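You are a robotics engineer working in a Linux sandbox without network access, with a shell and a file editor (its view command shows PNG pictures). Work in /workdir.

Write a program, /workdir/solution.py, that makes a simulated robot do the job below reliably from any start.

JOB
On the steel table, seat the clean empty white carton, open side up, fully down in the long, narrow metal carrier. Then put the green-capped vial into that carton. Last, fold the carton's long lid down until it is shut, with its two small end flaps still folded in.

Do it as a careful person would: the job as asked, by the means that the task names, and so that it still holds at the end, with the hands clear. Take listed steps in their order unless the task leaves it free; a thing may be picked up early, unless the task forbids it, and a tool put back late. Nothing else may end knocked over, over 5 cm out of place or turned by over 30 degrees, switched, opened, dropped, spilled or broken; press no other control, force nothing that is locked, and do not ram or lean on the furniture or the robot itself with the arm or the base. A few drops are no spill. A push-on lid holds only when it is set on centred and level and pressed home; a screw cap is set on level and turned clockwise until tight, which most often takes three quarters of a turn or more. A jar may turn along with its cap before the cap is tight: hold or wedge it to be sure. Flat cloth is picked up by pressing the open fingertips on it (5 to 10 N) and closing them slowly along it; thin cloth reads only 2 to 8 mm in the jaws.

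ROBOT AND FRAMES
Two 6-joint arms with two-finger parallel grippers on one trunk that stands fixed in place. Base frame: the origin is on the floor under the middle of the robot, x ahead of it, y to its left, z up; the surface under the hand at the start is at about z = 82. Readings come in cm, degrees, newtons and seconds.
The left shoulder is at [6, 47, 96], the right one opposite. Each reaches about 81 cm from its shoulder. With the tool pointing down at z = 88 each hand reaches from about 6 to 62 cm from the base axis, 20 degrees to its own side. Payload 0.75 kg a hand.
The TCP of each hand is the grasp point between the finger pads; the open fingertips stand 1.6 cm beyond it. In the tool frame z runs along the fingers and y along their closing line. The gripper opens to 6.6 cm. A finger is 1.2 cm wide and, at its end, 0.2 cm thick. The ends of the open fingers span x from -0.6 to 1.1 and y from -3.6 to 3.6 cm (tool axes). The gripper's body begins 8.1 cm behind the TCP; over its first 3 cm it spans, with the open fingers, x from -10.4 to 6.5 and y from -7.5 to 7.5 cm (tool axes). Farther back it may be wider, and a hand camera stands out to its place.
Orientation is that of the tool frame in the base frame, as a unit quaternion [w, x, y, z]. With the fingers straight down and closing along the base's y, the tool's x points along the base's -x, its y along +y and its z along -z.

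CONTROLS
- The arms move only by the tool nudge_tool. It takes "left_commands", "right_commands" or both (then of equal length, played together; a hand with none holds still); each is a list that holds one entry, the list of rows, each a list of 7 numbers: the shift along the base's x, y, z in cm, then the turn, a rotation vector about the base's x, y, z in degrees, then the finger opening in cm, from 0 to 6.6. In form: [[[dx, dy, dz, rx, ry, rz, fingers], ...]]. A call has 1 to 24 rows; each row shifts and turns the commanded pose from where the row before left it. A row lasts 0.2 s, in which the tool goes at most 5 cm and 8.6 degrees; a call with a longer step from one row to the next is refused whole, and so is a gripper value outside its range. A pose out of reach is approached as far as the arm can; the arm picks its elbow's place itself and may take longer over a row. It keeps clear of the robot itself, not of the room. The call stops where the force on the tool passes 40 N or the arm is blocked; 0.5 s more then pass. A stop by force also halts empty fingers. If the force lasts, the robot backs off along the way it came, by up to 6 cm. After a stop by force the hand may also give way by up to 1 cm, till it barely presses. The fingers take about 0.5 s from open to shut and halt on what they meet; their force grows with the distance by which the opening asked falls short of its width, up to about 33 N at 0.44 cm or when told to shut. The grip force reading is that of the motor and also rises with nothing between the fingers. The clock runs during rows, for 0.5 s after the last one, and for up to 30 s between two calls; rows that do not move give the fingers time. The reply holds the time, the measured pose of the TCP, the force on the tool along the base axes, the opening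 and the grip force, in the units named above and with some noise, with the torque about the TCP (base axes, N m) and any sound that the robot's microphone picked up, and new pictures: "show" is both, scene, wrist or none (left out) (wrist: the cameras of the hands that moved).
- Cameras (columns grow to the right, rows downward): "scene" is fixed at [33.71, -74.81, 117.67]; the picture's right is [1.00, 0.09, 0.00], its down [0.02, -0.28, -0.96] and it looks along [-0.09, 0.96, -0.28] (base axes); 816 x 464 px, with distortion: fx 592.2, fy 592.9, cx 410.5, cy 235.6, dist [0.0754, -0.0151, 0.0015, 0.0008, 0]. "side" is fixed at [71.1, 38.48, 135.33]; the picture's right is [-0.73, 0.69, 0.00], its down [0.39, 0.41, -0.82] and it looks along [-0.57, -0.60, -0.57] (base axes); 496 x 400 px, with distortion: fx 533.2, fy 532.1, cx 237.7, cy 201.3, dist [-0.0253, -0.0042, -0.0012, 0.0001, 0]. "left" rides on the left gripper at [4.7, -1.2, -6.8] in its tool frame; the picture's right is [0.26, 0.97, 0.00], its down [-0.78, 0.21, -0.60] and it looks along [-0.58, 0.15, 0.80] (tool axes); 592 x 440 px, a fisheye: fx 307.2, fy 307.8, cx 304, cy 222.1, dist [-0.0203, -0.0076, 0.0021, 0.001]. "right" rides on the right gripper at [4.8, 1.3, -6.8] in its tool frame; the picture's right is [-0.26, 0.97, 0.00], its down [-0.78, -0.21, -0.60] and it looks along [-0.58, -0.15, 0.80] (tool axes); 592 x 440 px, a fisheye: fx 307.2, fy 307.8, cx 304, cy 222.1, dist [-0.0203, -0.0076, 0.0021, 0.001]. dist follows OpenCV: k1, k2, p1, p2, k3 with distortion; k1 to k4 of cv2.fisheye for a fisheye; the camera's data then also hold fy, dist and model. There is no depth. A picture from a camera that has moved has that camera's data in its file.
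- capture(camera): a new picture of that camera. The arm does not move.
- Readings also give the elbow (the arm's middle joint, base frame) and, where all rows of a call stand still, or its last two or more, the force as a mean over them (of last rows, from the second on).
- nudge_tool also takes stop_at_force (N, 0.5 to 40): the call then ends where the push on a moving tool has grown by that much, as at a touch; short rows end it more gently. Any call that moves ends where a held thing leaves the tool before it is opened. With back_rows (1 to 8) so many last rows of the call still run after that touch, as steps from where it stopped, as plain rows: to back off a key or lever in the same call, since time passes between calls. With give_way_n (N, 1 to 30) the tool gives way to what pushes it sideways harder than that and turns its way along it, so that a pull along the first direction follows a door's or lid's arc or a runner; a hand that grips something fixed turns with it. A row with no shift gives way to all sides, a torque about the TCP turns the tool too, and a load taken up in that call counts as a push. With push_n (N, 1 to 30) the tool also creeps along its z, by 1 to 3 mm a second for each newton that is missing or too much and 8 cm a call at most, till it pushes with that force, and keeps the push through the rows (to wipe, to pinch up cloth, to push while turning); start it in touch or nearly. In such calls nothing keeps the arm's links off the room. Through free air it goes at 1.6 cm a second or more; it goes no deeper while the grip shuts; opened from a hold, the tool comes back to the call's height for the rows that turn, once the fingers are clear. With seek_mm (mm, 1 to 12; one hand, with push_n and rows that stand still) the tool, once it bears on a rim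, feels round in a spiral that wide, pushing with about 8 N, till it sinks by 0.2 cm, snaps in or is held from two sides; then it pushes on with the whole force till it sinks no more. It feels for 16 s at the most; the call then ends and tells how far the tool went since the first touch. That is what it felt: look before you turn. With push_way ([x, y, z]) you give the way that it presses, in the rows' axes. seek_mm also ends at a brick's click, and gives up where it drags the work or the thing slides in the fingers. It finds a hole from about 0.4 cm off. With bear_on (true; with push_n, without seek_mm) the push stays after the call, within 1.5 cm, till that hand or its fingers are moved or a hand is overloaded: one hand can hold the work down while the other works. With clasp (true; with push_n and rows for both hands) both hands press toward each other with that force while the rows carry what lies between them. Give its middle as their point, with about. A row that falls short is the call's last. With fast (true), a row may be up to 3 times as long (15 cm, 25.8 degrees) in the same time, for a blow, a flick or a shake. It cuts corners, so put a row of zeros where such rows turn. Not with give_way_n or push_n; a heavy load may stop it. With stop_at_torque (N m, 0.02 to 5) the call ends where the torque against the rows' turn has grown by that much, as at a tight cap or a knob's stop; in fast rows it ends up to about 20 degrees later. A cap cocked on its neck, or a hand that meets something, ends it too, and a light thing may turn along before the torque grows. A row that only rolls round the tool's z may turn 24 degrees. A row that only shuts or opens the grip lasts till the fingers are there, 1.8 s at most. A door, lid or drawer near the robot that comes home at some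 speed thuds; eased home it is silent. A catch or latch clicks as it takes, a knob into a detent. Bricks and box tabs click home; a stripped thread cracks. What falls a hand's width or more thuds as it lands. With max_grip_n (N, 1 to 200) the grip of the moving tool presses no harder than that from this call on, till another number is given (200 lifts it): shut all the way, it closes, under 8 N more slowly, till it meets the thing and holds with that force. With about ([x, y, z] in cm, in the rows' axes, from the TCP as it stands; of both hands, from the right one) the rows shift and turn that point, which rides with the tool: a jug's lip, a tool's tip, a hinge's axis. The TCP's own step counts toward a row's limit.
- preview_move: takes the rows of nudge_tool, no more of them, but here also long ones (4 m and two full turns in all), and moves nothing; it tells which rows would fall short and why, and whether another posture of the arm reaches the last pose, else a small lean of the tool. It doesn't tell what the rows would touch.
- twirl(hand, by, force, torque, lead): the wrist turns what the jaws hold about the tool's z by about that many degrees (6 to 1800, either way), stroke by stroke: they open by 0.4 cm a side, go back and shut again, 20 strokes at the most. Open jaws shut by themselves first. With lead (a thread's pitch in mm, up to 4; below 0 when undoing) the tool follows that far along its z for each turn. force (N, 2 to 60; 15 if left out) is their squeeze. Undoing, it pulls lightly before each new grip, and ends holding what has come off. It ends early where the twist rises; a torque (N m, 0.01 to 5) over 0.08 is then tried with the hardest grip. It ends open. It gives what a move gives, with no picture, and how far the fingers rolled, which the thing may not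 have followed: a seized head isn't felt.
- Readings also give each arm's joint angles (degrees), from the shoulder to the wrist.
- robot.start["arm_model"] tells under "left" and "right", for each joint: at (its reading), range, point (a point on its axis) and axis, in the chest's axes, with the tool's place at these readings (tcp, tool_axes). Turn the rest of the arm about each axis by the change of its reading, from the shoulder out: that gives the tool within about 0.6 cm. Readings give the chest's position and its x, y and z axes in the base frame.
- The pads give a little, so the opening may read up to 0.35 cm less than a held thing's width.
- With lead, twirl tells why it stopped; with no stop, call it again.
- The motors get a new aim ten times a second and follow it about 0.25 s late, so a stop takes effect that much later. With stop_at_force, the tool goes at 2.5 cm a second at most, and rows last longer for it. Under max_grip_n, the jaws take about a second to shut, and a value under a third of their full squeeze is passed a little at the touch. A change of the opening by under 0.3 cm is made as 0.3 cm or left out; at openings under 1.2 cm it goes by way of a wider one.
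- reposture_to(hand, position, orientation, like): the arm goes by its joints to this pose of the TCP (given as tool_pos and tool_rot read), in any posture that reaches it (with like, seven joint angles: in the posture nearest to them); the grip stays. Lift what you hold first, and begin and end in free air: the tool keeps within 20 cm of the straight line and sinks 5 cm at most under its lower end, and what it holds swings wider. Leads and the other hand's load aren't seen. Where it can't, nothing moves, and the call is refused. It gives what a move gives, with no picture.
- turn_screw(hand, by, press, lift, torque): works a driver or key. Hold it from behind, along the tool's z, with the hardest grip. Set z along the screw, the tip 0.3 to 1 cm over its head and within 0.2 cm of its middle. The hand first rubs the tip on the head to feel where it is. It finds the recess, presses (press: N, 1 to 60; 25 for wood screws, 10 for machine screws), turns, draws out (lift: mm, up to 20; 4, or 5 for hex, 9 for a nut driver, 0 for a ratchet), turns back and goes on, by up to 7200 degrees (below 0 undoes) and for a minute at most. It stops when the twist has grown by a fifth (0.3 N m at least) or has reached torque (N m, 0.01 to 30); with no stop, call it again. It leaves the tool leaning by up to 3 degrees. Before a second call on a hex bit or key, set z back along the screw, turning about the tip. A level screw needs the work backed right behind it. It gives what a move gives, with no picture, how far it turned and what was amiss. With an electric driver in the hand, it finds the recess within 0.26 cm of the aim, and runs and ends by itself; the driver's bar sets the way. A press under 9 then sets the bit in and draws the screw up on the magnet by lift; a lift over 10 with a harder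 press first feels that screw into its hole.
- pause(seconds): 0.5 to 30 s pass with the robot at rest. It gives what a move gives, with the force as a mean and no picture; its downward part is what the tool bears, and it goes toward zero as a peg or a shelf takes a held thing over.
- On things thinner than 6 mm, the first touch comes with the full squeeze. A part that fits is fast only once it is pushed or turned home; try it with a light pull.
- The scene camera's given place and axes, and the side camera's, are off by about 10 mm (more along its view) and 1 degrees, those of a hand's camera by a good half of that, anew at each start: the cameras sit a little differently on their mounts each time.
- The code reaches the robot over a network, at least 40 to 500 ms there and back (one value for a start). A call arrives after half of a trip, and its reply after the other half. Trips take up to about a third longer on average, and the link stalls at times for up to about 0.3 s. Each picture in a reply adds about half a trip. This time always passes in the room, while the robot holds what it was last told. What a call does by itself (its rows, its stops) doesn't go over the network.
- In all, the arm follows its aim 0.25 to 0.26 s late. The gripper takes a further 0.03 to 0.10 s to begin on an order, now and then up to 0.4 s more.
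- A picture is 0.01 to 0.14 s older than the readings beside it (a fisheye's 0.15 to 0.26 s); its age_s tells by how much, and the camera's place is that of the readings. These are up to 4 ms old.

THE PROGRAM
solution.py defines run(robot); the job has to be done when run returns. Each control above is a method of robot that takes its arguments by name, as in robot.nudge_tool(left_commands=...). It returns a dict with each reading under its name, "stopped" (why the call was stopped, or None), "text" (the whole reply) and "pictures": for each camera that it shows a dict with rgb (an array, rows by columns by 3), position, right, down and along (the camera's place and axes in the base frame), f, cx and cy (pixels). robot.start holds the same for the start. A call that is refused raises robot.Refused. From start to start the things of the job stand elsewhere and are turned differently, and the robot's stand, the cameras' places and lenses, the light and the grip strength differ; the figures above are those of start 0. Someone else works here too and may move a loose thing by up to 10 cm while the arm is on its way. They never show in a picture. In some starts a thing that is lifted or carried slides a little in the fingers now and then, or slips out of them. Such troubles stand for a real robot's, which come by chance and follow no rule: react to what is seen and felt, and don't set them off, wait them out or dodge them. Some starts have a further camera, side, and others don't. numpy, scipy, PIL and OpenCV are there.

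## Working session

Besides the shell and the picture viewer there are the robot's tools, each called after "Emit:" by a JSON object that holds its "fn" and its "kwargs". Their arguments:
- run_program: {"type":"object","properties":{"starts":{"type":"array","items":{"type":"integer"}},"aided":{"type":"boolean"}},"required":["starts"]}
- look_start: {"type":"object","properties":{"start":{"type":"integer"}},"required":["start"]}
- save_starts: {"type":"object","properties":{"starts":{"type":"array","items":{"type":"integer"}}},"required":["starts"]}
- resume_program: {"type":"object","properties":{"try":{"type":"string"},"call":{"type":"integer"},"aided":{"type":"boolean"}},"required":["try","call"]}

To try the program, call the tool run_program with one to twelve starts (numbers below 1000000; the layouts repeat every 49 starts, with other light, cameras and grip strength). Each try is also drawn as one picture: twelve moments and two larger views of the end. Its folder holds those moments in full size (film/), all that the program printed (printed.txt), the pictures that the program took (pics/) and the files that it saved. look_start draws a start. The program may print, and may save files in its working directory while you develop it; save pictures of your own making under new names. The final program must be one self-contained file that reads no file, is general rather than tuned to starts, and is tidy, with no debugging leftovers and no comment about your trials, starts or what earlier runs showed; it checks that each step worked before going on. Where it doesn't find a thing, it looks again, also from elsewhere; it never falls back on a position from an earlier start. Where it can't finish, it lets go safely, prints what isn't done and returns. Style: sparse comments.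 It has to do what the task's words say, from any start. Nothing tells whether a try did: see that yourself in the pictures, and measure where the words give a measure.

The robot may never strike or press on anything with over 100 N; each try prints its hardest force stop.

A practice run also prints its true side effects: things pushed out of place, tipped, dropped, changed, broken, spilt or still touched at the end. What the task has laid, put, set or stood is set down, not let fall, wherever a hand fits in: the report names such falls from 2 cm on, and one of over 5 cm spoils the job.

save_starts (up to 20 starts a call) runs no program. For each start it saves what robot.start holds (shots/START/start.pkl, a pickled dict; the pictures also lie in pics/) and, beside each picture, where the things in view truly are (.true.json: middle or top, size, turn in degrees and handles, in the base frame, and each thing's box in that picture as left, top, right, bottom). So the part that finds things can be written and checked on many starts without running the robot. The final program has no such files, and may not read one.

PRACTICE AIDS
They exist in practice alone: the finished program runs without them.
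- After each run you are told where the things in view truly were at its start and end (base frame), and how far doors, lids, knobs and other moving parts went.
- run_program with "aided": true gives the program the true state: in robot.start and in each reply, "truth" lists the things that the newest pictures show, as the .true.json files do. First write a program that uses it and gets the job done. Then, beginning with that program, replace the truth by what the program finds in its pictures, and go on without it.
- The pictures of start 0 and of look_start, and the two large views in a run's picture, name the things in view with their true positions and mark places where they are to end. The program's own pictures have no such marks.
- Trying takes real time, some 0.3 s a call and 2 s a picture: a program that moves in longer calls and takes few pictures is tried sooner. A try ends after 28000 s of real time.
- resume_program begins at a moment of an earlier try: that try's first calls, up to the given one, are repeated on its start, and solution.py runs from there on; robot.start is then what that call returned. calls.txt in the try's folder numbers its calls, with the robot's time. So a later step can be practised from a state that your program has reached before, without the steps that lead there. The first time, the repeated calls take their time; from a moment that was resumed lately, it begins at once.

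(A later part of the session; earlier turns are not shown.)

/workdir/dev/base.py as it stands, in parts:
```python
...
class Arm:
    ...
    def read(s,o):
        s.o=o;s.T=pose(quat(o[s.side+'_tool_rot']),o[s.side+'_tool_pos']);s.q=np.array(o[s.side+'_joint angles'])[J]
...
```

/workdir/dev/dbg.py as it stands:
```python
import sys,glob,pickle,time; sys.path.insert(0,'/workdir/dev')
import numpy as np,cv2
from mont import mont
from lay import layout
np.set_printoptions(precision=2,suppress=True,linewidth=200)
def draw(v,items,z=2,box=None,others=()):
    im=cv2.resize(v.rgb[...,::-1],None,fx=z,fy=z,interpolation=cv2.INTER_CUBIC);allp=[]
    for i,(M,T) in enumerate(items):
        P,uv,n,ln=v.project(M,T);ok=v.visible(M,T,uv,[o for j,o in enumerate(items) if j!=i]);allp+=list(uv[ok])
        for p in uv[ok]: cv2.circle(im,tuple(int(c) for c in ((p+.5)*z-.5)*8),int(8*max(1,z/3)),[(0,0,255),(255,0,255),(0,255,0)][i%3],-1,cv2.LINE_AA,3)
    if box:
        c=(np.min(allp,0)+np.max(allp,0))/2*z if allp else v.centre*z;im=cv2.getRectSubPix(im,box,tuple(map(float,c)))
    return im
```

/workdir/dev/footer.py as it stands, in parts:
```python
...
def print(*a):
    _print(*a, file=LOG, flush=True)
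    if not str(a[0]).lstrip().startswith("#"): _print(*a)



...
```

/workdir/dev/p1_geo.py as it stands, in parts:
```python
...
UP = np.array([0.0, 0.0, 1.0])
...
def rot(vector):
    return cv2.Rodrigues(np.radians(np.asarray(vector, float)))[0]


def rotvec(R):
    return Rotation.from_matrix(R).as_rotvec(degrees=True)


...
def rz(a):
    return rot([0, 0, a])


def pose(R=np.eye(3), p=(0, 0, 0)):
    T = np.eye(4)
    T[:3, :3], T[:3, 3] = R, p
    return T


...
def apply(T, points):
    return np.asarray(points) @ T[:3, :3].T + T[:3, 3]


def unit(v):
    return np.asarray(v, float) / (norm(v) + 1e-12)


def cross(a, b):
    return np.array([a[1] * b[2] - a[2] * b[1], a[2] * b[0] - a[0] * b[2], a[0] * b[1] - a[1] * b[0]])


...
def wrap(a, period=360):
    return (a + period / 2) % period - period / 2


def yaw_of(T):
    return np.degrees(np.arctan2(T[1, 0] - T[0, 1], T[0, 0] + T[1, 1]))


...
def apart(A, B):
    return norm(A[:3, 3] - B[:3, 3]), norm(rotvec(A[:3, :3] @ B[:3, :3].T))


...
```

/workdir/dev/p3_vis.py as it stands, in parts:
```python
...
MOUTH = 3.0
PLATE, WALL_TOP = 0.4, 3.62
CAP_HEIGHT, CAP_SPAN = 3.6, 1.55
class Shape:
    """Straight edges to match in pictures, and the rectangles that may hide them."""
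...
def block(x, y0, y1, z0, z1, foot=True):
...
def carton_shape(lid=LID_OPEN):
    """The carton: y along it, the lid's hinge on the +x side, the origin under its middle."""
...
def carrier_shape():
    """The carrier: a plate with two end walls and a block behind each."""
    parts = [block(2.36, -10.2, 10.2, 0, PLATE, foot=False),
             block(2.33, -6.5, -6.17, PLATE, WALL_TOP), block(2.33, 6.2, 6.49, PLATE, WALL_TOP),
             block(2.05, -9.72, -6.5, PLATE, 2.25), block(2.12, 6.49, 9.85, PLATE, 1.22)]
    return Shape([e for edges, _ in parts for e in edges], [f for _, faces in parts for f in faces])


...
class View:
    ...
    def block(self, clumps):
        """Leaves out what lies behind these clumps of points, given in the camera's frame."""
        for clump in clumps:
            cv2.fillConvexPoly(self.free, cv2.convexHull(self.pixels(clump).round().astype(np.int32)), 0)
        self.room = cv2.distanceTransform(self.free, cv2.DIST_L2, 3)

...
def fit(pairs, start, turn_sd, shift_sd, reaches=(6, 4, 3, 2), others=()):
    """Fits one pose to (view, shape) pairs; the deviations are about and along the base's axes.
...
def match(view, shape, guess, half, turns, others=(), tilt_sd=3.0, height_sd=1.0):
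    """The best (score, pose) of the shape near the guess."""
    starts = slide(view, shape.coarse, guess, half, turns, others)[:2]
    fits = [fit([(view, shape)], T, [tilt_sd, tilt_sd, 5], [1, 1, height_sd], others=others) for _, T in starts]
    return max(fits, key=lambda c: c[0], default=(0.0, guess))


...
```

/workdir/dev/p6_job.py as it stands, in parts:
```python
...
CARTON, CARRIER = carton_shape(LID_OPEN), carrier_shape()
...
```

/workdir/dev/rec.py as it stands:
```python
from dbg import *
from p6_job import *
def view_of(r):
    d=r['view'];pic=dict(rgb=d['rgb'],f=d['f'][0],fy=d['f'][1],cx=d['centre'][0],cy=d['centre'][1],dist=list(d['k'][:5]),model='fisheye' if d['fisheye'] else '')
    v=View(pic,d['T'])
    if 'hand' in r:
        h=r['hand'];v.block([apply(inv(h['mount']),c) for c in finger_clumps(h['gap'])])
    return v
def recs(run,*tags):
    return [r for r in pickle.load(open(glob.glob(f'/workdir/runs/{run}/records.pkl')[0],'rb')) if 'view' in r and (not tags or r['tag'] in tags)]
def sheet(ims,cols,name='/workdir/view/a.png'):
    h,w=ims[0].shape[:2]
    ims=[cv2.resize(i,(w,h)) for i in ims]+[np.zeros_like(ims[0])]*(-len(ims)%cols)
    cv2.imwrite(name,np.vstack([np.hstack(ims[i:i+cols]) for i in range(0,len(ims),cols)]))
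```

View /workdir/view/a.png

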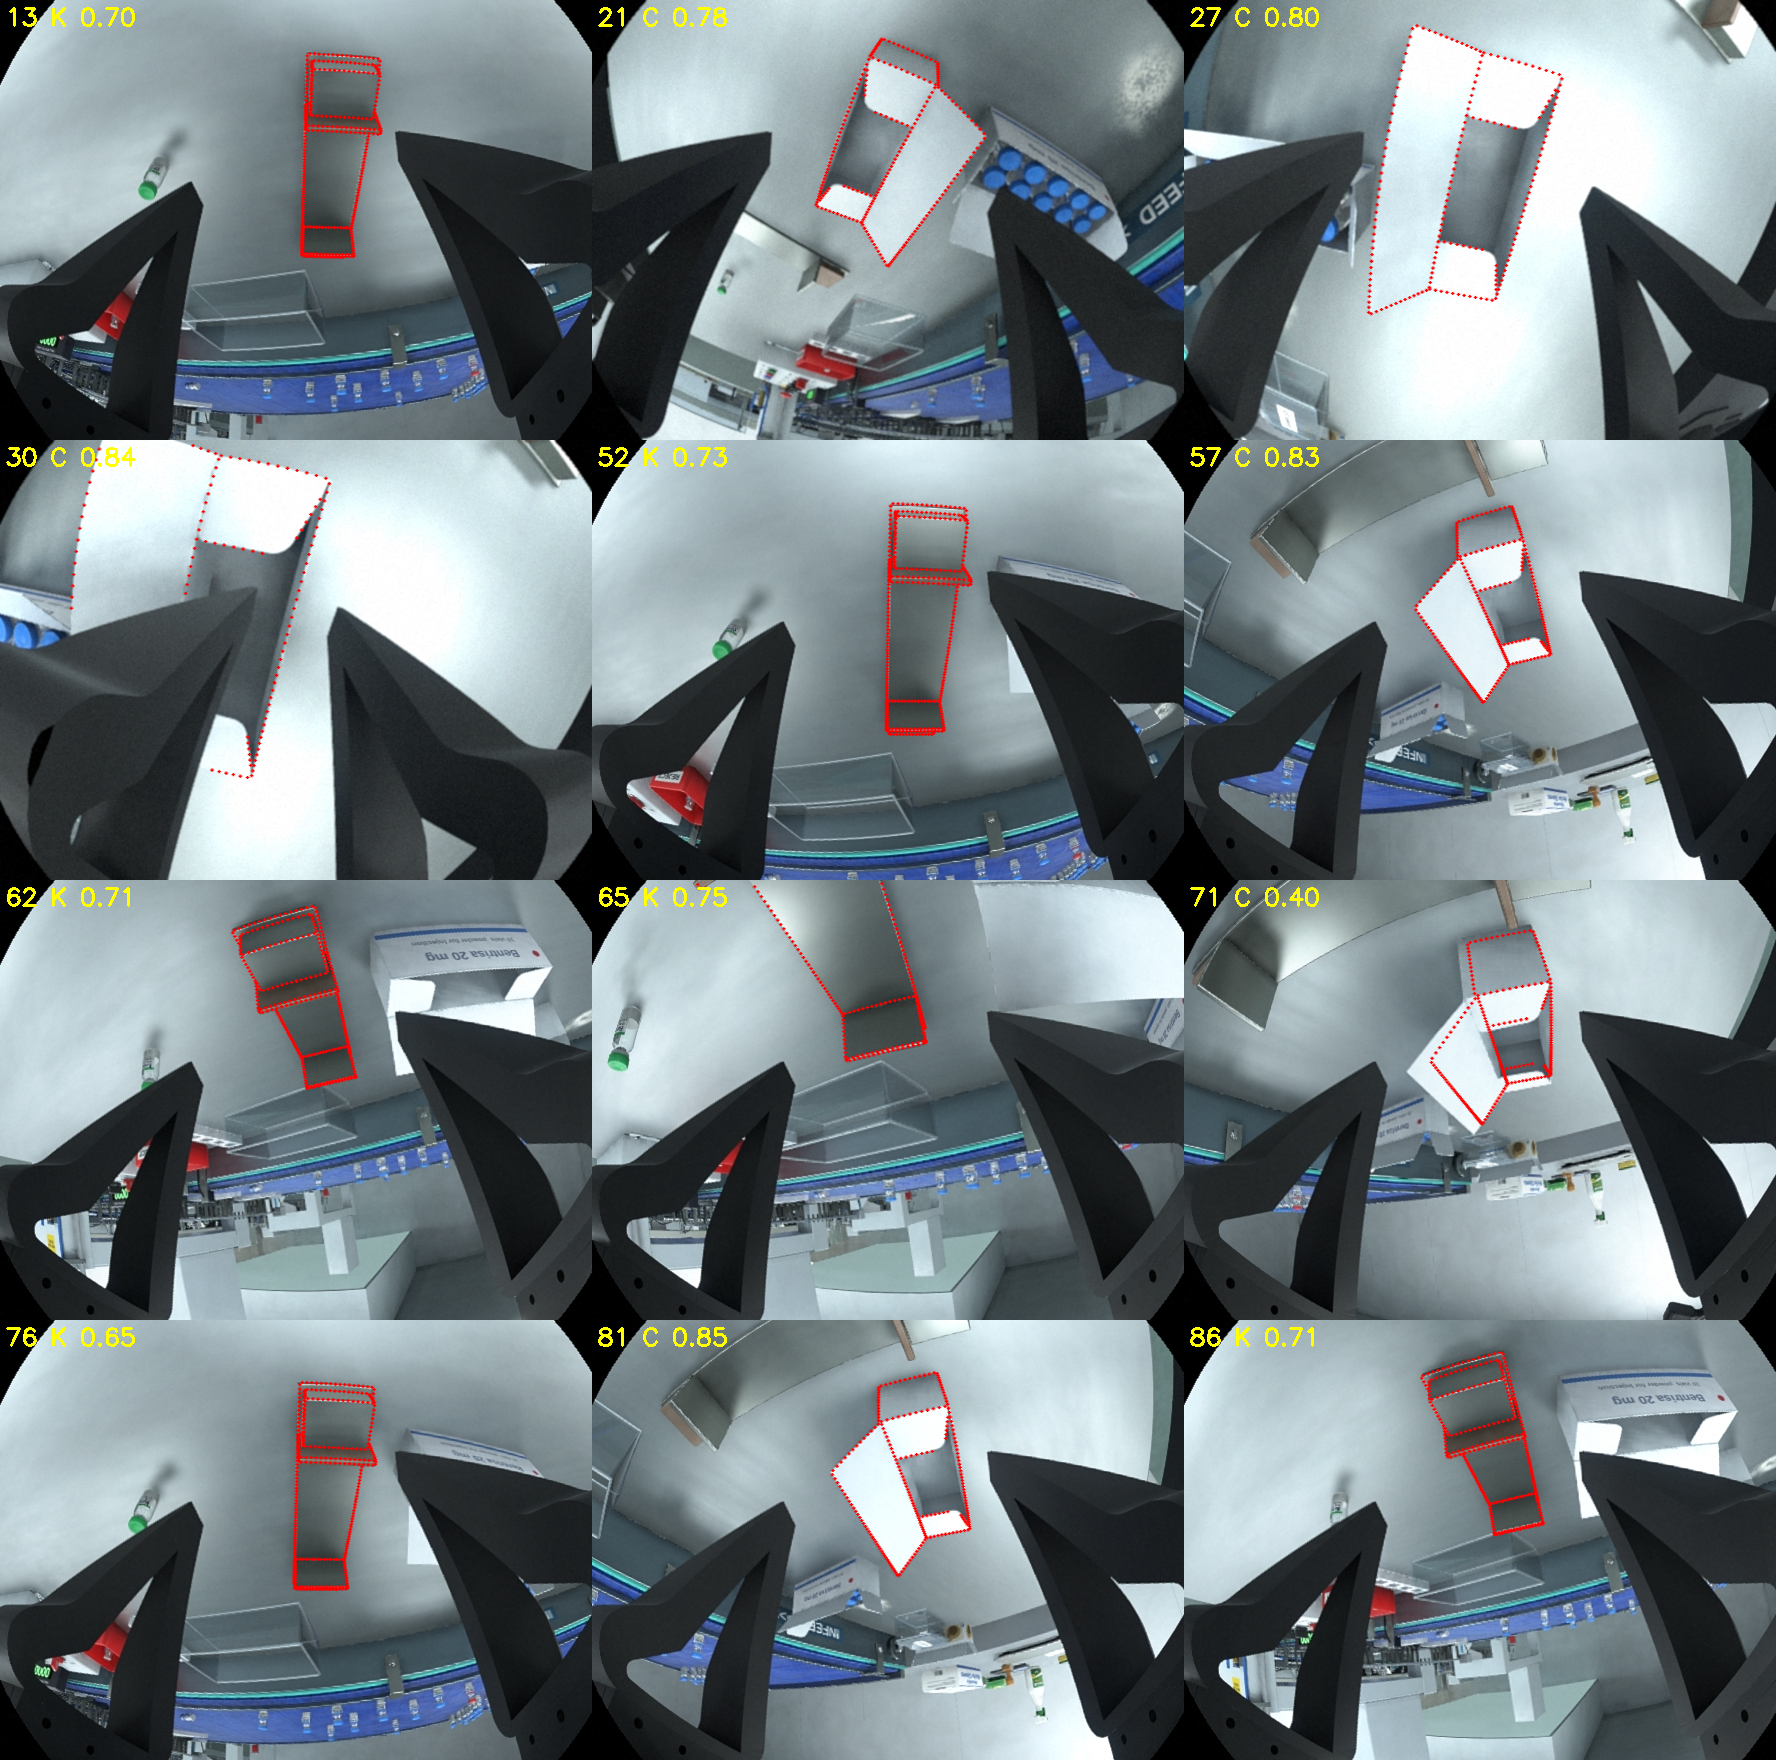

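```bash
cd /workdir/dev; cat > t11.py <<'E'
# joint fit test on recorded seated views
from rec import *
def joined(a, b, T):
    faces = np.concatenate([apply(T, b.faces[:, :1]), b.faces[:, 1:] @ T[:3, :3].T], 1)
    return Shape(np.concatenate([a.edges, apply(T, b.edges)]), np.concatenate([a.faces, faces]))
def flat(T,z): return pose(rz(yaw_of(T)),[*T[:2,3],z])
def free(v,shape,g,others):
    eye=v.T[:3,3];ax=unit(cross(g[:3,3]-eye,UP))
    gs=[pose(p=eye)@pose(rot(ax*a))@pose(p=-eye)@g for a in (0,-3,3)]
    s,T=max((match(v,shape,u,3,range(-9,10,3),others) for u in gs),key=lambda c:c[0])
    return max((s,T),match(v,shape,T,1,(0,),others),key=lambda c:c[0])
if __name__=='__main__':
  for run in sorted(glob.glob('/workdir/runs/01[89]_*')):
    run=run.split('/')[-1]
    for r in recs(run,'recognise'):
        t=r['truth']
        if r['shape']!='C' or 'K' not in t: continue
        rel=inv(t['K'])@t['C']
        if norm(rel[:2,3])>1 or t['lid']>140: continue
        v=view_of(r);sh=carton_shape(0 if t['lid']<5 else 130)
        t0=time.time()
        end=0 if abs(yaw_of(rel))<90 else 180
        g=flat(r['guess'],82.4)
        s,C=free(v,sh,g,[])
        U=pose(rz(end),[0,0,PLATE])
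        sk,K=match(v,CARRIER,C@inv(U),1.2,(-3,0,3),[(sh,C)],0.7,0.2)
        U1=flat(inv(K)@C,PLATE)
        for i in range(2):
            sj,K=fit([(v,joined(CARRIER,sh,U1))],K,[2,2,2],[.5,.5,.5],(4,3,2))
            s2,C2=fit([(v,sh)],K@U1,[.1,.1,2],[.5,.5,.03],(3,2),[(CARRIER,K)])
            sk2,K2=fit([(v,CARRIER)],K,[.1,.1,2],[.5,.5,.03],(4,3,2),[(sh,C2)])
            U2=flat(inv(K2)@C2,PLATE)
            if i==0: Ua=U2
            U1=U2;K=K2
        e=lambda U:np.r_[(U[:2,3]-rel[:2,3]),wrap(yaw_of(U)-yaw_of(rel))]
        print(run[4:],r['n'],f't{np.degrees(np.arccos(-r["hand"]["T"][2,2])) if "hand" in r else -1:.0f} {s:.2f} {sk:.2f} > {s2:.2f} {sk2:.2f}',e(Ua),e(U2),rotvec((inv(C)@C2)[:3,:3])[:2],f'{apart(C,C2)[0]:.1f}',flush=True)
E
python t11.py
```

```text
start1 61 t21 0.78 0.64 > 0.55 0.65 [ 0.09 -0.24 -0.27] [ 0.09 -0.22 -0.23] [1.72 0.82] 0.1
start1 67 t9 0.76 0.68 > 0.82 0.65 [-0.04  0.1   0.67] [-0.04  0.11  0.67] [-0.01 -1.09] 0.2
start1 83 t29 0.78 0.82 > 0.75 0.78 [-0.03  0.05  0.12] [-0.03  0.05  0.12] [-0.21 -1.27] 0.1
start1 113 t29 0.78 0.81 > 0.71 0.79 [-0.02  0.05  0.18] [-0.03  0.05  0.22] [-0.37 -1.25] 0.1
start1 121 t37 0.73 0.76 > 0.53 0.76 [ 0.02 -0.3  -0.01] [ 0.02 -0.32  0.02] [ 1.58 -0.25] 0.1
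start1 132 t39 0.69 0.76 > 0.79 0.75 [ 0.    0.15 -0.06] [ 0.02  0.2  -0.03] [ 0.59 -0.11] 0.3
start1 156 t34 0.65 0.69 > 0.52 0.66 [0.14 0.   0.2 ] [0.14 0.01 0.34] [1.17 0.  ] 0.3
start12 56 t27 0.71 0.78 > 0.71 0.74 [-0.01 -0.2  -0.15] [ 0.06 -0.04 -0.13] [ 0.79 -1.4 ] 0.3
start12 64 t0 0.80 0.84 > 0.84 0.67 [-0.07 -0.22  0.3 ] [-0.06 -0.17 -0.12] [-0.3  -0.43] 0.1
start12 74 t14 0.88 0.82 > 0.86 0.79 [-0.06 -0.06  0.35] [-0.05 -0.07  0.4 ] [-0.61 -0.18] 0.0
start12 106 t15 0.88 0.81 > 0.87 0.76 [-0.05 -0.05  0.56] [-0.05 -0.06  0.57] [-0.59 -0.23] 0.0
start12 111 t21 0.75 0.78 > 0.84 0.78 [0.02 0.05 0.15] [0.03 0.05 0.11] [ 0.02 -0.24] 0.0
start12 135 t20 0.69 0.81 > 0.82 0.81 [ 0.1   0.27 -0.67] [ 0.12  0.28 -0.69] [ 0.16 -0.49] 0.1
start18 125 t39 0.61 0.68 > 0.49 0.75 [ 0.03 -0.63 -0.21] [ 0.03 -0.66  0.17] [ 2.22 -3.2 ] 0.3
start18 134 t9 0.68 0.68 > 0.72 0.65 [-0.05 -0.    0.59] [-0.01 -0.08  0.37] [-0.34 -0.34] 0.1
start18 148 t45 0.59 0.68 > 0.70 0.65 [ 0.35 -0.   -2.47] [ 0.39  0.01 -2.7 ] [ 0.15 -0.58] 0.2
start18 180 t44 0.56 0.67 > 0.63 0.70 [ 0.12  0.03 -0.7 ] [ 0.21  0.11 -1.08] [ 0.15 -3.15] 0.4
start18 192 t7 0.69 0.64 > 0.71 0.61 [-0.05 -0.1   0.04] [-0.04 -0.07 -0.02] [0.11 0.04] 0.0
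start18 200 t34 0.60 0.70 > 0.52 0.67 [ 0.14 -0.27 -0.62] [ 0.18 -0.28 -0.62] [1.29 0.63] 0.2
start2 62 t20 0.78 0.75 > 0.89 0.74 [ 0.    0.01 -0.32] [-0.01  0.02 -0.22] [-0.17 -0.41] 0.0
start2 75 t11 0.89 0.82 > 0.88 0.77 [ 0.04 -0.05 -0.68] [ 0.03 -0.05 -0.65] [0.37 0.14] 0.0
start2 104 t11 0.88 0.82 > 0.87 0.74 [ 0.06 -0.   -0.28] [ 0.06  0.   -0.17] [0.45 0.16] 0.0
start2 109 t17 0.79 0.73 > 0.84 0.67 [-0.03 -0.02 -0.36] [-0.04  0.02 -0.36] [0.19 0.1 ] 0.0
start2 133 t17 0.67 0.72 > 0.62 0.72 [-0.07  0.23  0.57] [-0.08  0.25  0.69] [ 2.17 -0.09] 0.1
start7 63 t35 0.76 0.71 > 0.32 0.65 [-0.05  1.01 -0.47] [-0.01  1.01  0.25] [-1.38  0.22] 0.4
start7 72 t10 0.72 0.60 > 0.78 0.53 [-0.    0.16  0.88] [-0.    0.16  0.85] [0.72 0.15] 0.2
start7 78 t30 0.68 0.66 > 0.37 0.63 [-0.03  0.69  0.51] [-0.02  0.8   0.36] [-2.47  1.24] 0.4
start7 106 t32 0.75 0.69 > 0.33 0.66 [-0.01  0.54  0.7 ] [-0.    0.6   0.57] [-1.13  0.04] 0.5
start7 115 t8 0.71 0.61 > 0.78 0.54 [-0.01  0.02  0.46] [-0.02  0.04  0.35] [ 0.88 -0.07] 0.2
start7 131 t35 0.81 0.72 > 0.47 0.71 [-0.37  0.5  -1.05] [-0.4   0.6  -1.25] [-0.42 -3.87] 0.5
start7 162 t36 0.81 0.70 > 0.50 0.74 [-0.3   0.46 -0.9 ] [-0.31  0.51 -1.06] [ 0.04 -3.68] 0.5
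start7 165 t28 0.71 0.67 > 0.37 0.63 [0.01 0.56 0.46] [0.03 0.57 0.61] [-1.19 -0.46] 0.4
start7 189 t26 0.67 0.63 > 0.57 0.58 [ 0.13 -0.19 -0.65] [ 0.11 -0.19 -0.78] [-1.08 -0.54] 0.2
start8 100 t5 0.79 0.78 > 0.79 0.77 [ 0.03 -0.06 -0.28] [ 0.06  0.07 -0.48] [0.79 0.17] 0.1
start8 110 t1 0.87 0.81 > 0.86 0.80 [ 0.03  0.09 -0.01] [ 0.03  0.09 -0.01] [-0.03  0.25] 0.0
start8 137 t0 0.87 0.76 > 0.85 0.75 [0.13 0.08 0.15] [0.13 0.07 0.14] [-0.28  0.36] 0.0
start8 142 t1 0.77 0.77 > 0.84 0.77 [-0.01  0.08  0.33] [0.   0.1  0.26] [ 0.23 -0.27] 0.1
start8 166 t1 0.79 0.75 > 0.63 0.77 [ 0.14 -0.29  0.32] [ 0.13 -0.35  0.3 ] [-1.99 -0.99] 0.3
start11 65 t27 0.42 0.35 > 0.37 0.34 [ 0.19  0.43 -1.67] [ 0.14  0.45 -1.57] [ 0.04 -0.84] 0.3
start11 73 t1 0.68 0.68 > 0.70 0.63 [-0.02  0.09 -0.18] [-0.02  0.1  -0.2 ] [-0.14 -0.38] 0.0
start11 79 t8 0.55 0.68 > 0.60 0.66 [ 0.    0.09 -0.48] [ 0.    0.09 -0.44] [ 0.54 -0.04] 0.1
start11 105 t5 0.62 0.70 > 0.65 0.70 [-0.03  0.03  0.14] [-0.03  0.03  0.13] [ 0.05 -0.05] 0.0
start11 115 t0 0.78 0.70 > 0.76 0.70 [-0.   -0.01  0.18] [-0.01 -0.01  0.19] [-0.02  0.26] 0.0
start11 145 t2 0.83 0.72 > 0.82 0.68 [0.04 0.04 0.15] [0.04 0.04 0.15] [-0.25  0.08] 0.0
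start11 150 t2 0.62 0.68 > 0.64 0.67 [-0.08  0.    0.4 ] [-0.06  0.02  0.34] [-0.11 -0.02] 0.0
start11 174 t2 0.73 0.69 > 0.80 0.68 [-0.2   0.14 -0.33] [-0.2   0.14 -0.24] [0.05 0.6 ] 0.0
start4 63 t5 0.76 0.67 > 0.81 0.66 [ 0.07 -0.05  0.47] [ 0.07 -0.05  0.46] [ 0.   -0.16] 0.0
start4 79 t35 0.84 0.81 > 0.68 0.77 [ 0.04 -0.08  0.79] [ 0.04 -0.08  0.75] [ 0.29 -2.35] 0.2
start4 111 t34 0.83 0.77 > 0.74 0.74 [-0.01 -0.05  0.31] [ 0.   -0.05  0.53] [-0.17 -1.15] 0.1
start4 119 t27 0.74 0.73 > 0.86 0.69 [ 0.04 -0.12  0.21] [ 0.02 -0.08  0.46] [-0.07 -0.39] 0.1
start4 143 t24 0.65 0.73 > 0.80 0.72 [0.16 0.37 0.45] [0.17 0.37 0.45] [-0.07  0.09] 0.1
start5 64 t27 0.67 0.70 > 0.74 0.69 [-0.04  0.04 -0.42] [-0.03  0.01 -0.51] [ 0.41 -0.95] 0.2
start5 70 t3 0.77 0.61 > 0.82 0.57 [-0.03  0.09 -0.46] [-0.02  0.08 -0.5 ] [0.13 0.19] 0.1
start5 83 t7 0.88 0.76 > 0.87 0.74 [-0.04  0.07 -0.06] [-0.03  0.05  0.02] [-0.5  -0.01] 0.0
start5 112 t7 0.86 0.75 > 0.86 0.68 [-0.03  0.04 -0.05] [-0.02  0.03 -0.05] [-0.54  0.  ] 0.0
start5 117 t2 0.82 0.71 > 0.84 0.69 [-0.07  0.02 -0.09] [-0.07  0.04  0.04] [-0.19 -0.41] 0.1
start5 141 t2 0.82 0.74 > 0.88 0.72 [-0.22  0.12  0.09] [-0.21  0.14  0.18] [-0.19  0.19] 0.0
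start6 62 t17 0.70 0.69 > 0.78 0.64 [ 0.19 -0.04 -1.33] [ 0.13 -0.   -0.95] [0.32 0.83] 0.1
start6 68 t1 0.79 0.74 > 0.83 0.72 [ 0.09 -0.03 -0.16] [ 0.09 -0.   -0.21] [ 0.34 -0.19] 0.1
start6 81 t14 0.85 0.77 > 0.84 0.76 [0.02 0.01 0.07] [ 0.02  0.01 -0.01] [-0.42 -0.06] 0.0
start6 111 t16 0.89 0.78 > 0.88 0.74 [ 0.05 -0.01 -0.04] [ 0.05 -0.02 -0.04] [-0.16 -0.05] 0.0
start6 120 t20 0.71 0.69 > 0.81 0.66 [ 0.2  -0.09 -1.38] [ 0.19 -0.08 -1.23] [0.08 0.22] 0.1
start6 144 t22 0.67 0.70 > 0.78 0.69 [ 0.23 -0.44 -0.82] [ 0.24 -0.45 -0.91] [-0.4  0.4] 0.2
start9 61 t10 0.72 0.58 > 0.75 0.57 [-0.15  0.01  1.22] [-0.12  0.03  1.06] [ 0.   -0.47] 0.0
start9 74 t23 0.87 0.81 > 0.86 0.81 [ 0.01 -0.01  0.25] [ 0.01 -0.01  0.27] [0.39 0.23] 0.0
start9 102 t18 0.87 0.82 > 0.86 0.81 [ 0.01 -0.    0.3 ] [ 0.01 -0.01  0.33] [0.25 0.2 ] 0.0
start9 111 t2 0.71 0.76 > 0.77 0.75 [-0.11 -0.02  0.84] [-0.12 -0.02  0.84] [-0.11  0.  ] 0.0
start9 135 t1 0.77 0.76 > 0.86 0.75 [-0.14  0.08 -0.55] [-0.14  0.06 -0.56] [ 0.39 -0.2 ] 0.1
```

```bash
cd /workdir/dev; cat > t12.py <<'E'
from t11 import *
ims=[]
for run,n in [('018_start7',63),('018_start7',131),('018_start18',125),('019_start11',65),('019_start11',79),('018_start18',148)]:
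    r=[r for r in recs(run,'recognise') if r['n']==n and r['shape']=='C'][0]
    t=r['truth'];rel=inv(t['K'])@t['C'];v=view_of(r);sh=CARTON
    end=0 if abs(yaw_of(rel))<90 else 180
    s,C=free(v,sh,flat(r['guess'],82.4),[])
    U=pose(rz(end),[0,0,PLATE])
    s,C=max((s,C),match(v,sh,C,1,(0,),[(CARRIER,C@inv(U))]),key=lambda c:c[0])
    sk,K=match(v,CARRIER,C@inv(U),1.2,(-3,0,3),[(sh,C)],0.7,0.2)
    im=draw(v,[(sh,C),(CARRIER,K)],2,(560,640))
    print(run,n,s,sk,(inv(K)@C)[:3,3],rel[:3,3],rotvec((inv(K)@C@inv(U))[:3,:3]),t['lid'])
    ims.append(im)
sheet(ims,3)
E
python t12.py
```

```text
018_start7 63 0.8438461486167057 0.7093869470698667 [-0.33  0.3   0.89] [-0.25 -0.26  0.35] [ 0.13  0.28 -0.86] 131.8
018_start7 131 0.851168148340562 0.7213326345526714 [-0.59  0.17  0.76] [-0.27 -0.16  0.35] [ 0.19  1.16 -0.28] 131.6
018_start18 125 0.7010244609932194 0.6781683976631931 [-0.19 -0.48  0.75] [-0.1  -0.02  0.35] [-0.29  0.82  0.77] 137.4
019_start11 65 0.4231021323265943 0.35112354578813076 [0.29 0.25 0.51] [ 0.07 -0.12  0.35] [-0.22 -0.28 -0.54] 130.3
019_start11 79 0.6031287353802743 0.6037920660332016 [-0.16 -0.18  0.47] [ 0.07 -0.12  0.35] [0.62 0.65 2.08] 130.3
018_start18 148 0.7182643968665007 0.675308334084182 [ 0.19 -0.19  0.53] [-0.1  -0.02  0.35] [-0.15  0.95 -1.77] 137.4
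```

View /workdir/view/a.png

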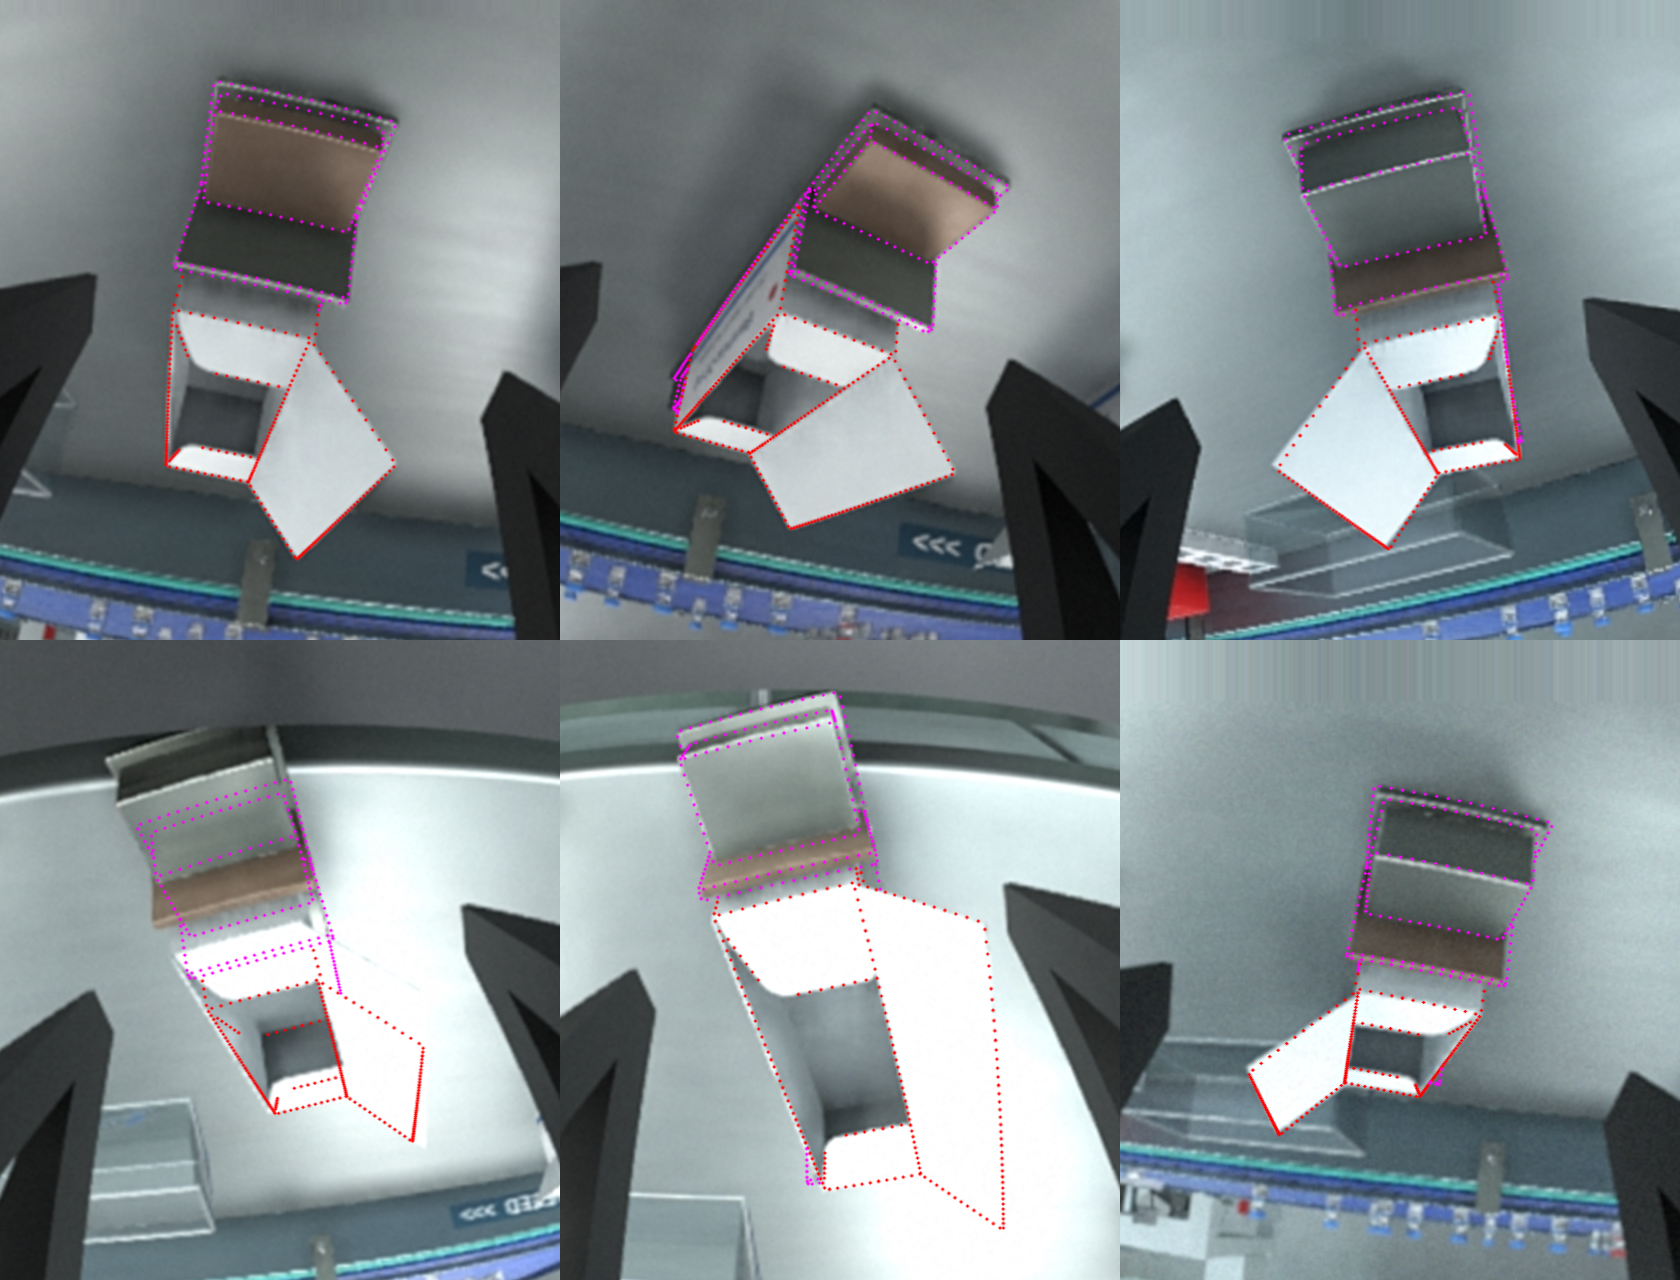

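```bash
cd /workdir/dev; cat > t13.py <<'E'
from t11 import *
import p3_vis
P=dict(pw=2.36,p0=-10.2,p1=10.2,pt=0.4,ww=2.33,a0=-6.5,a1=-6.17,at=3.62,b0=6.2,b1=6.49,bt=3.62,cw=2.05,c0=-9.72,ct=2.25,dw=2.12,d1=9.85,dt=1.22)
def carrier(P):
    g=lambda *k:[P[x] for x in k]
    parts=[block(*g('pw','p0','p1'),0,P['pt'],foot=False),block(*g('ww','a0','a1','pt','at')),block(*g('ww','b0','b1','pt','bt')),block(*g('cw','c0','a0','pt','ct')),block(*g('dw','b1','d1','pt','dt'))]
    return Shape([e for edges,_ in parts for e in edges],[f for _,faces in parts for f in faces])
D=[];E=[]
for run in sorted(glob.glob('/workdir/runs/01[89]_*')):
    run=run.split('/')[-1]
    for r in recs(run,'recognise'):
        t=r['truth']
        if 'K' not in t: continue
        rel=inv(t['K'])@t['C']
        if r['shape']=='K' and norm(rel[:2,3])>8 and r['score']>0.6: E.append((view_of(r),r['T']))
        if r['shape']!='C' or norm(rel[:2,3])>1 or not 128<t['lid']<133: continue
        v=view_of(r);end=0 if abs(yaw_of(rel))<90 else 180;U=pose(rz(end),[0,0,PLATE])
        s,C=free(v,CARTON,flat(r['guess'],82.4),[])
        s,C=max((s,C),match(v,CARTON,C,1,(0,),[(CARRIER,C@inv(U))]),key=lambda c:c[0])
        if s>0.76: D.append((v,C,flat(rel,0.38)))
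print(len(D),len(E))
def ev(P,reach,upd=False):
    S=carrier(P);a=[]
    for i,(v,C,rel) in enumerate(D):
        a.append(fit([(v,S)],C@inv(rel),[.15,.15,.6],[.06,.06,.04],reach,[(CARTON,C)])[0])
    b=[]
    for i,(v,K) in enumerate(E):
        s,T=fit([(v,S)],K,[2,2,2],[.3,.3,.3],reach);b.append(s)
        if upd: E[i]=(v,T)
    return np.mean(a)+np.mean(b)*0.7,np.mean(a),np.mean(b)
print(ev(P,(3,2)),flush=True)
for step in (0.2,0.1,0.05):
    for k in P:
        r={d:ev({**P,k:P[k]+d*step},(3,2))[0] for d in (-2,-1,0,1,2)}
        d=max(r,key=r.get);P[k]=round(P[k]+d*step,3)
    print(P,ev(P,(3,2),True),flush=True)
E
time python t13.py
```

```text
46 25
(np.float64(1.1576790977965943), np.float64(0.653929335271145), np.float64(0.7196425178934988))
{'pw': 2.36, 'p0': -10.2, 'p1': 10.2, 'pt': 0.6, 'ww': 2.33, 'a0': -6.5, 'a1': -6.17, 'at': 3.62, 'b0': 6.2, 'b1': 6.49, 'bt': 3.62, 'cw': 2.05, 'c0': -9.72, 'ct': 2.25, 'dw': 2.12, 'd1': 9.85, 'dt': 1.22} (np.float64(1.1665620554431395), np.float64(0.6572479894690819), np.float64(0.7275915228200823))
{'pw': 2.26, 'p0': -10.2, 'p1': 10.2, 'pt': 0.5, 'ww': 2.33, 'a0': -6.5, 'a1': -6.17, 'at': 3.62, 'b0': 6.2, 'b1': 6.49, 'bt': 3.52, 'cw': 2.05, 'c0': -9.72, 'ct': 2.15, 'dw': 2.02, 'd1': 9.75, 'dt': 1.22} (np.float64(1.2190117044652498), np.float64(0.6995131974716623), np.float64(0.7421407242765534))
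{'pw': 2.31, 'p0': -10.15, 'p1': 10.15, 'pt': 0.45, 'ww': 2.28, 'a0': -6.55, 'a1': -6.17, 'at': 3.57, 'b0': 6.2, 'b1': 6.49, 'bt': 3.47, 'cw': 2.05, 'c0': -9.72, 'ct': 2.15, 'dw': 2.02, 'd1': 9.75, 'dt': 1.17} (np.float64(1.251345304343031), np.float64(0.7268892960385298), np.float64(0.74922286900643))/workdir/dev/p3_vis.py:39: RuntimeWarning: invalid value encountered in divide
  b = (((eye - corner) * v).sum(1) + t * (ray @ v.T)) / (v * v).sum(1)
/workdir/dev/p3_vis.py:40: RuntimeWarning: invalid value encountered in divide
  off = np.abs(points @ n.T - (corner * n).sum(1)) / norm(n, axis=1)

real	1m41.442s
user	3m6.856s
sys	0m0.805s
```

```bash
cd /workdir/dev; sed -i "s/^P=dict.*/P={'pw': 2.31, 'p0': -10.15, 'p1': 10.15, 'pt': 0.4, 'ww': 2.28, 'a0': -6.52, 'a1': -6.2, 'at': 3.52, 'b0': 6.2, 'b1': 6.49, 'bt': 3.47, 'cw': 2.05, 'c0': -9.72, 'ct': 2.15, 'dw': 2.02, 'd1': 9.75, 'dt': 1.17}/; s/for step in (0.2,0.1,0.05)/for step in (0.04,0.03,0.03,0.02)/" t13.py; time python t13.py
```

```text
46 25
(np.float64(1.2305983775499167), np.float64(0.7178212476884802), np.float64(0.7325387569449096))
{'pw': 2.31, 'p0': -10.15, 'p1': 10.11, 'pt': 0.4, 'ww': 2.28, 'a0': -6.56, 'a1': -6.16, 'at': 3.56, 'b0': 6.2, 'b1': 6.49, 'bt': 3.43, 'cw': 2.05, 'c0': -9.72, 'ct': 2.11, 'dw': 2.06, 'd1': 9.71, 'dt': 1.13} (np.float64(1.255042598587473), np.float64(0.7303164476758484), np.float64(0.7496087870166066))
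{'pw': 2.31, 'p0': -10.18, 'p1': 10.11, 'pt': 0.4, 'ww': 2.28, 'a0': -6.53, 'a1': -6.16, 'at': 3.53, 'b0': 6.14, 'b1': 6.46, 'bt': 3.43, 'cw': 2.05, 'c0': -9.72, 'ct': 2.08, 'dw': 2.06, 'd1': 9.68, 'dt': 1.13} (np.float64(1.2659626911401194), np.float64(0.7391002446904902), np.float64(0.7526606377851845))
{'pw': 2.34, 'p0': -10.18, 'p1': 10.11, 'pt': 0.37, 'ww': 2.31, 'a0': -6.53, 'a1': -6.16, 'at': 3.53, 'b0': 6.11, 'b1': 6.46, 'bt': 3.43, 'cw': 2.08, 'c0': -9.72, 'ct': 2.08, 'dw': 2.06, 'd1': 9.68, 'dt': 1.1} (np.float64(1.2723671578833868), np.float64(0.7450908424673177), np.float64(0.753251879165813))
{'pw': 2.34, 'p0': -10.16, 'p1': 10.11, 'pt': 0.37, 'ww': 2.29, 'a0': -6.53, 'a1': -6.16, 'at': 3.51, 'b0': 6.11, 'b1': 6.44, 'bt': 3.41, 'cw': 2.06, 'c0': -9.7, 'ct': 2.08, 'dw': 2.06, 'd1': 9.68, 'dt': 1.1} (np.float64(1.2760662957721505), np.float64(0.7496894276249657), np.float64(0.7519669544959782))
real	2m4.357s
user	3m50.481s
sys	0m0.837s
```

```bash
cd /workdir/dev; python - <<'E'
s=open('p3_vis.py').read()
s=s.replace("PLATE, WALL_TOP = 0.4, 3.62","PLATE, WALL_TOP = 0.37, 3.47")
s=s.replace("""[block(2.36, -10.2, 10.2, 0, PLATE, foot=False),
             block(2.33, -6.5, -6.17, PLATE, WALL_TOP), block(2.33, 6.2, 6.49, PLATE, WALL_TOP),
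             block(2.05, -9.72, -6.5, PLATE, 2.25), block(2.12, 6.49, 9.85, PLATE, 1.22)]""","""[block(2.33, -10.14, 10.14, 0, PLATE, foot=False),
             block(2.3, -6.5, -6.15, PLATE, WALL_TOP), block(2.3, 6.15, 6.48, PLATE, WALL_TOP),
             block(2.06, -9.7, -6.5, PLATE, 2.08), block(2.06, 6.48, 9.7, PLATE, 1.1)]""")
open('p3_vis.py','w').write(s)
E
cat > t14.py <<'E'
from t11 import *
def turned(v,g,a):
    eye=v.T[:3,3];ax=unit(cross(g[:3,3]-eye,UP))
    return pose(p=eye)@pose(rot(ax*a))@pose(p=-eye)@g
rows=[]
for run in sorted(glob.glob('/workdir/runs/01[89]_*')):
    run=run.split('/')[-1]
    for r in recs(run,'recognise'):
        t=r['truth']
        if r['shape']!='C' or 'K' not in t: continue
        rel=inv(t['K'])@t['C']
        if norm(rel[:2,3])>1 or t['lid']>140: continue
        v=view_of(r);sh=carton_shape(0 if t['lid']<5 else 130)
        end=0 if abs(yaw_of(rel))<90 else 180
        U=pose(rz(end),[0,0,PLATE]);g=flat(r['guess'],82.4)@inv(U)
        pair=joined(CARRIER,sh,U)
        out=[match(v,pair,turned(v,g,a),3,range(-9,10,3)) for a in (0,-3,3,-6,6)]
        sj,K=max(out,key=lambda c:c[0])
        for i in range(2):
            sk,K=match(v,CARRIER,K,0.5,(0,),[(sh,K@U)],0.5,0.1)
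            sc,C=match(v,sh,K@U,1.0,(-3,0,3),[(CARRIER,K)],0.5,0.1)
            U=flat(inv(K)@C,PLATE)
            if i==0: Ua=U;sj2,K=fit([(v,joined(CARRIER,sh,U))],K,[2,2,2],[.5,.5,.5],(3,2))
        sf,Cf=fit([(v,sh)],C,[3,3,3],[1,1,1],(4,3,2),[(CARRIER,K)])
        e=lambda U:np.r_[(U[:2,3]-rel[:2,3]),wrap(yaw_of(U)-yaw_of(rel))]
        tl=np.degrees(np.arccos(-r["hand"]["T"][2,2])) if "hand" in r else -1
        d=rotvec((inv(K@U)@Cf)[:3,:3])[:2]
        rows.append([tl,sj,sj2,sk,sc,sf,*e(Ua),*e(U),*d,(inv(K)@Cf)[2,3],out[0][0]])
        if sc<0.68 or sk<0.62 or abs(e(U)[:2]).max()>0.25 or out[0][0]<sj-0.05: print(run[4:],r['n'],np.array(rows[-1]),flush=True)
rows=np.array(rows);print(rows.mean(0),rows.std(0),rows.min(0),rows.max(0),sep='\n')
E
time python t14.py
```

```text
start1 121 [37.41  0.73  0.83  0.82  0.87  0.87 -0.09  0.08  0.79 -0.02  0.09  0.23  0.24  0.25  0.35  0.59]
start12 56 [27.34  0.69  0.84  0.84  0.85  0.85  0.02  0.04  0.05  0.01  0.03  0.12  0.34  0.24  0.36  0.6 ]
start12 64 [ 0.41  0.71  0.84  0.84  0.84  0.85 -0.11 -0.06  0.21 -0.01  0.02  0.13  0.58 -0.77  0.35  0.64]
start12 135 [20.48  0.67  0.85  0.87  0.82  0.83  0.12  0.25 -0.79  0.12  0.25 -0.78  0.39 -0.32  0.31  0.66]
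start18 148 [44.66  0.66  0.64  0.68  0.69  0.72  0.27 -0.37 -1.15  0.27 -0.38 -1.15 -0.62  1.32  0.45  0.66]
start18 180 [43.67  0.61  0.7   0.72  0.63  0.67  0.03 -0.07  0.2   0.04 -0.07  0.11 -0.27  1.95  0.45  0.61]
start18 192 [ 6.95  0.61  0.67  0.65  0.71  0.7   0.02 -0.06 -0.77  0.02 -0.06 -0.48  0.12  0.4   0.45  0.55]
start18 200 [34.14  0.6   0.7   0.74  0.67  0.67  0.26 -0.1  -2.2   0.24 -0.09 -1.93 -0.24  0.88  0.49  0.55]
start2 133 [17.41  0.71  0.81  0.81  0.83  0.84 -0.12 -0.24  0.59 -0.13 -0.24  0.71  0.61 -0.59  0.35  0.63]
start7 63 [34.63  0.62  0.74  0.74  0.8   0.84 -0.07  0.07 -0.62 -0.04  0.24  0.15  0.46  1.21  0.52  0.52]
start7 72 [9.82 0.65 0.68 0.58 0.79 0.8  0.08 0.22 1.03 0.07 0.21 1.1  0.5  0.25 0.57 0.63]
start7 78 [30.01  0.59  0.69  0.68  0.78  0.8  -0.07  0.11 -0.59  0.07  0.08  0.98  0.63  1.26  0.61  0.49]
start7 106 [32.4   0.57  0.71  0.71  0.81  0.83 -0.09  0.01 -0.81  0.03  0.01  0.38  0.55  0.88  0.53  0.5 ]
start7 115 [ 8.04  0.57  0.66  0.6   0.75  0.79  0.09 -0.02  0.74  0.07  0.03  1.03  0.78  0.75  0.65  0.57]
start7 131 [34.62  0.64  0.78  0.72  0.85  0.85  0.12 -0.06  1.46  0.14 -0.07  1.53 -0.05  0.4   0.34  0.54]
start7 162 [36.47  0.61  0.71  0.76  0.79  0.85  0.05 -0.27 -0.17  0.06 -0.28 -0.09 -0.54  2.84  0.46  0.61]
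start7 165 [27.82  0.55  0.68  0.7   0.81  0.81 -0.04  0.03 -0.72  0.04 -0.05  0.24  0.31  1.1   0.55  0.5 ]
start7 189 [26.18  0.53  0.71  0.64  0.81  0.81  0.29 -0.27  0.53  0.29 -0.26  0.57  0.11 -0.19  0.46  0.51]
start11 65 [27.17  0.66  0.69  0.78  0.55  0.58 -0.04 -0.05 -0.87 -0.05 -0.06 -0.84  0.85  0.34  0.54  0.66]
start11 79 [ 8.36  0.63  0.67  0.72  0.6   0.6  -0.05  0.02 -0.24 -0.02  0.04 -0.35  0.31 -0.24  0.37  0.63]
start11 105 [ 5.07  0.63  0.71  0.76  0.65  0.65 -0.01 -0.05 -0.31 -0.02 -0.02 -0.09  0.07  0.23  0.33  0.63]
start11 145 [ 2.44  0.72  0.76  0.72  0.79  0.8  -0.25  0.04  0.44 -0.25  0.05  0.55  0.35 -0.56  0.35  0.72]
start11 150 [ 1.78  0.62  0.69  0.73  0.63  0.63 -0.07 -0.04  0.18 -0.09 -0.01  0.59 -0.01  0.19  0.31  0.62]
start11 174 [ 1.88  0.59  0.69  0.71  0.75  0.76 -0.12 -0.02  0.46 -0.13 -0.4   0.37 -0.7  -1.48  0.51  0.59]
start4 143 [24.23  0.8   0.82  0.81  0.82  0.82  0.16  0.27  0.19  0.17  0.28  0.21  0.37 -0.36  0.27  0.8 ]
start6 144 [21.65  0.59  0.67  0.73  0.58  0.73  0.12 -0.09  0.93  0.19 -0.14  0.35  2.8  -2.3   0.87  0.56]
[17.14  0.69  0.77  0.76  0.8   0.81  0.01  0.    0.03  0.02  0.    0.08  0.15  0.18  0.41  0.67]
[13.07  0.07  0.06  0.06  0.08  0.07  0.1   0.11  0.58  0.1   0.12  0.55  0.6   0.77  0.09  0.08]
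[ 0.31  0.53  0.64  0.58  0.55  0.58 -0.25 -0.37 -2.2  -0.25 -0.4  -1.93 -2.02 -2.3   0.27  0.49]
[44.66  0.83  0.87  0.87  0.9   0.9   0.29  0.27  1.46  0.29  0.28  1.53  2.8   2.84  0.87  0.83]
real	0m35.156s
user	0m55.176s
sys	0m0.272s
```

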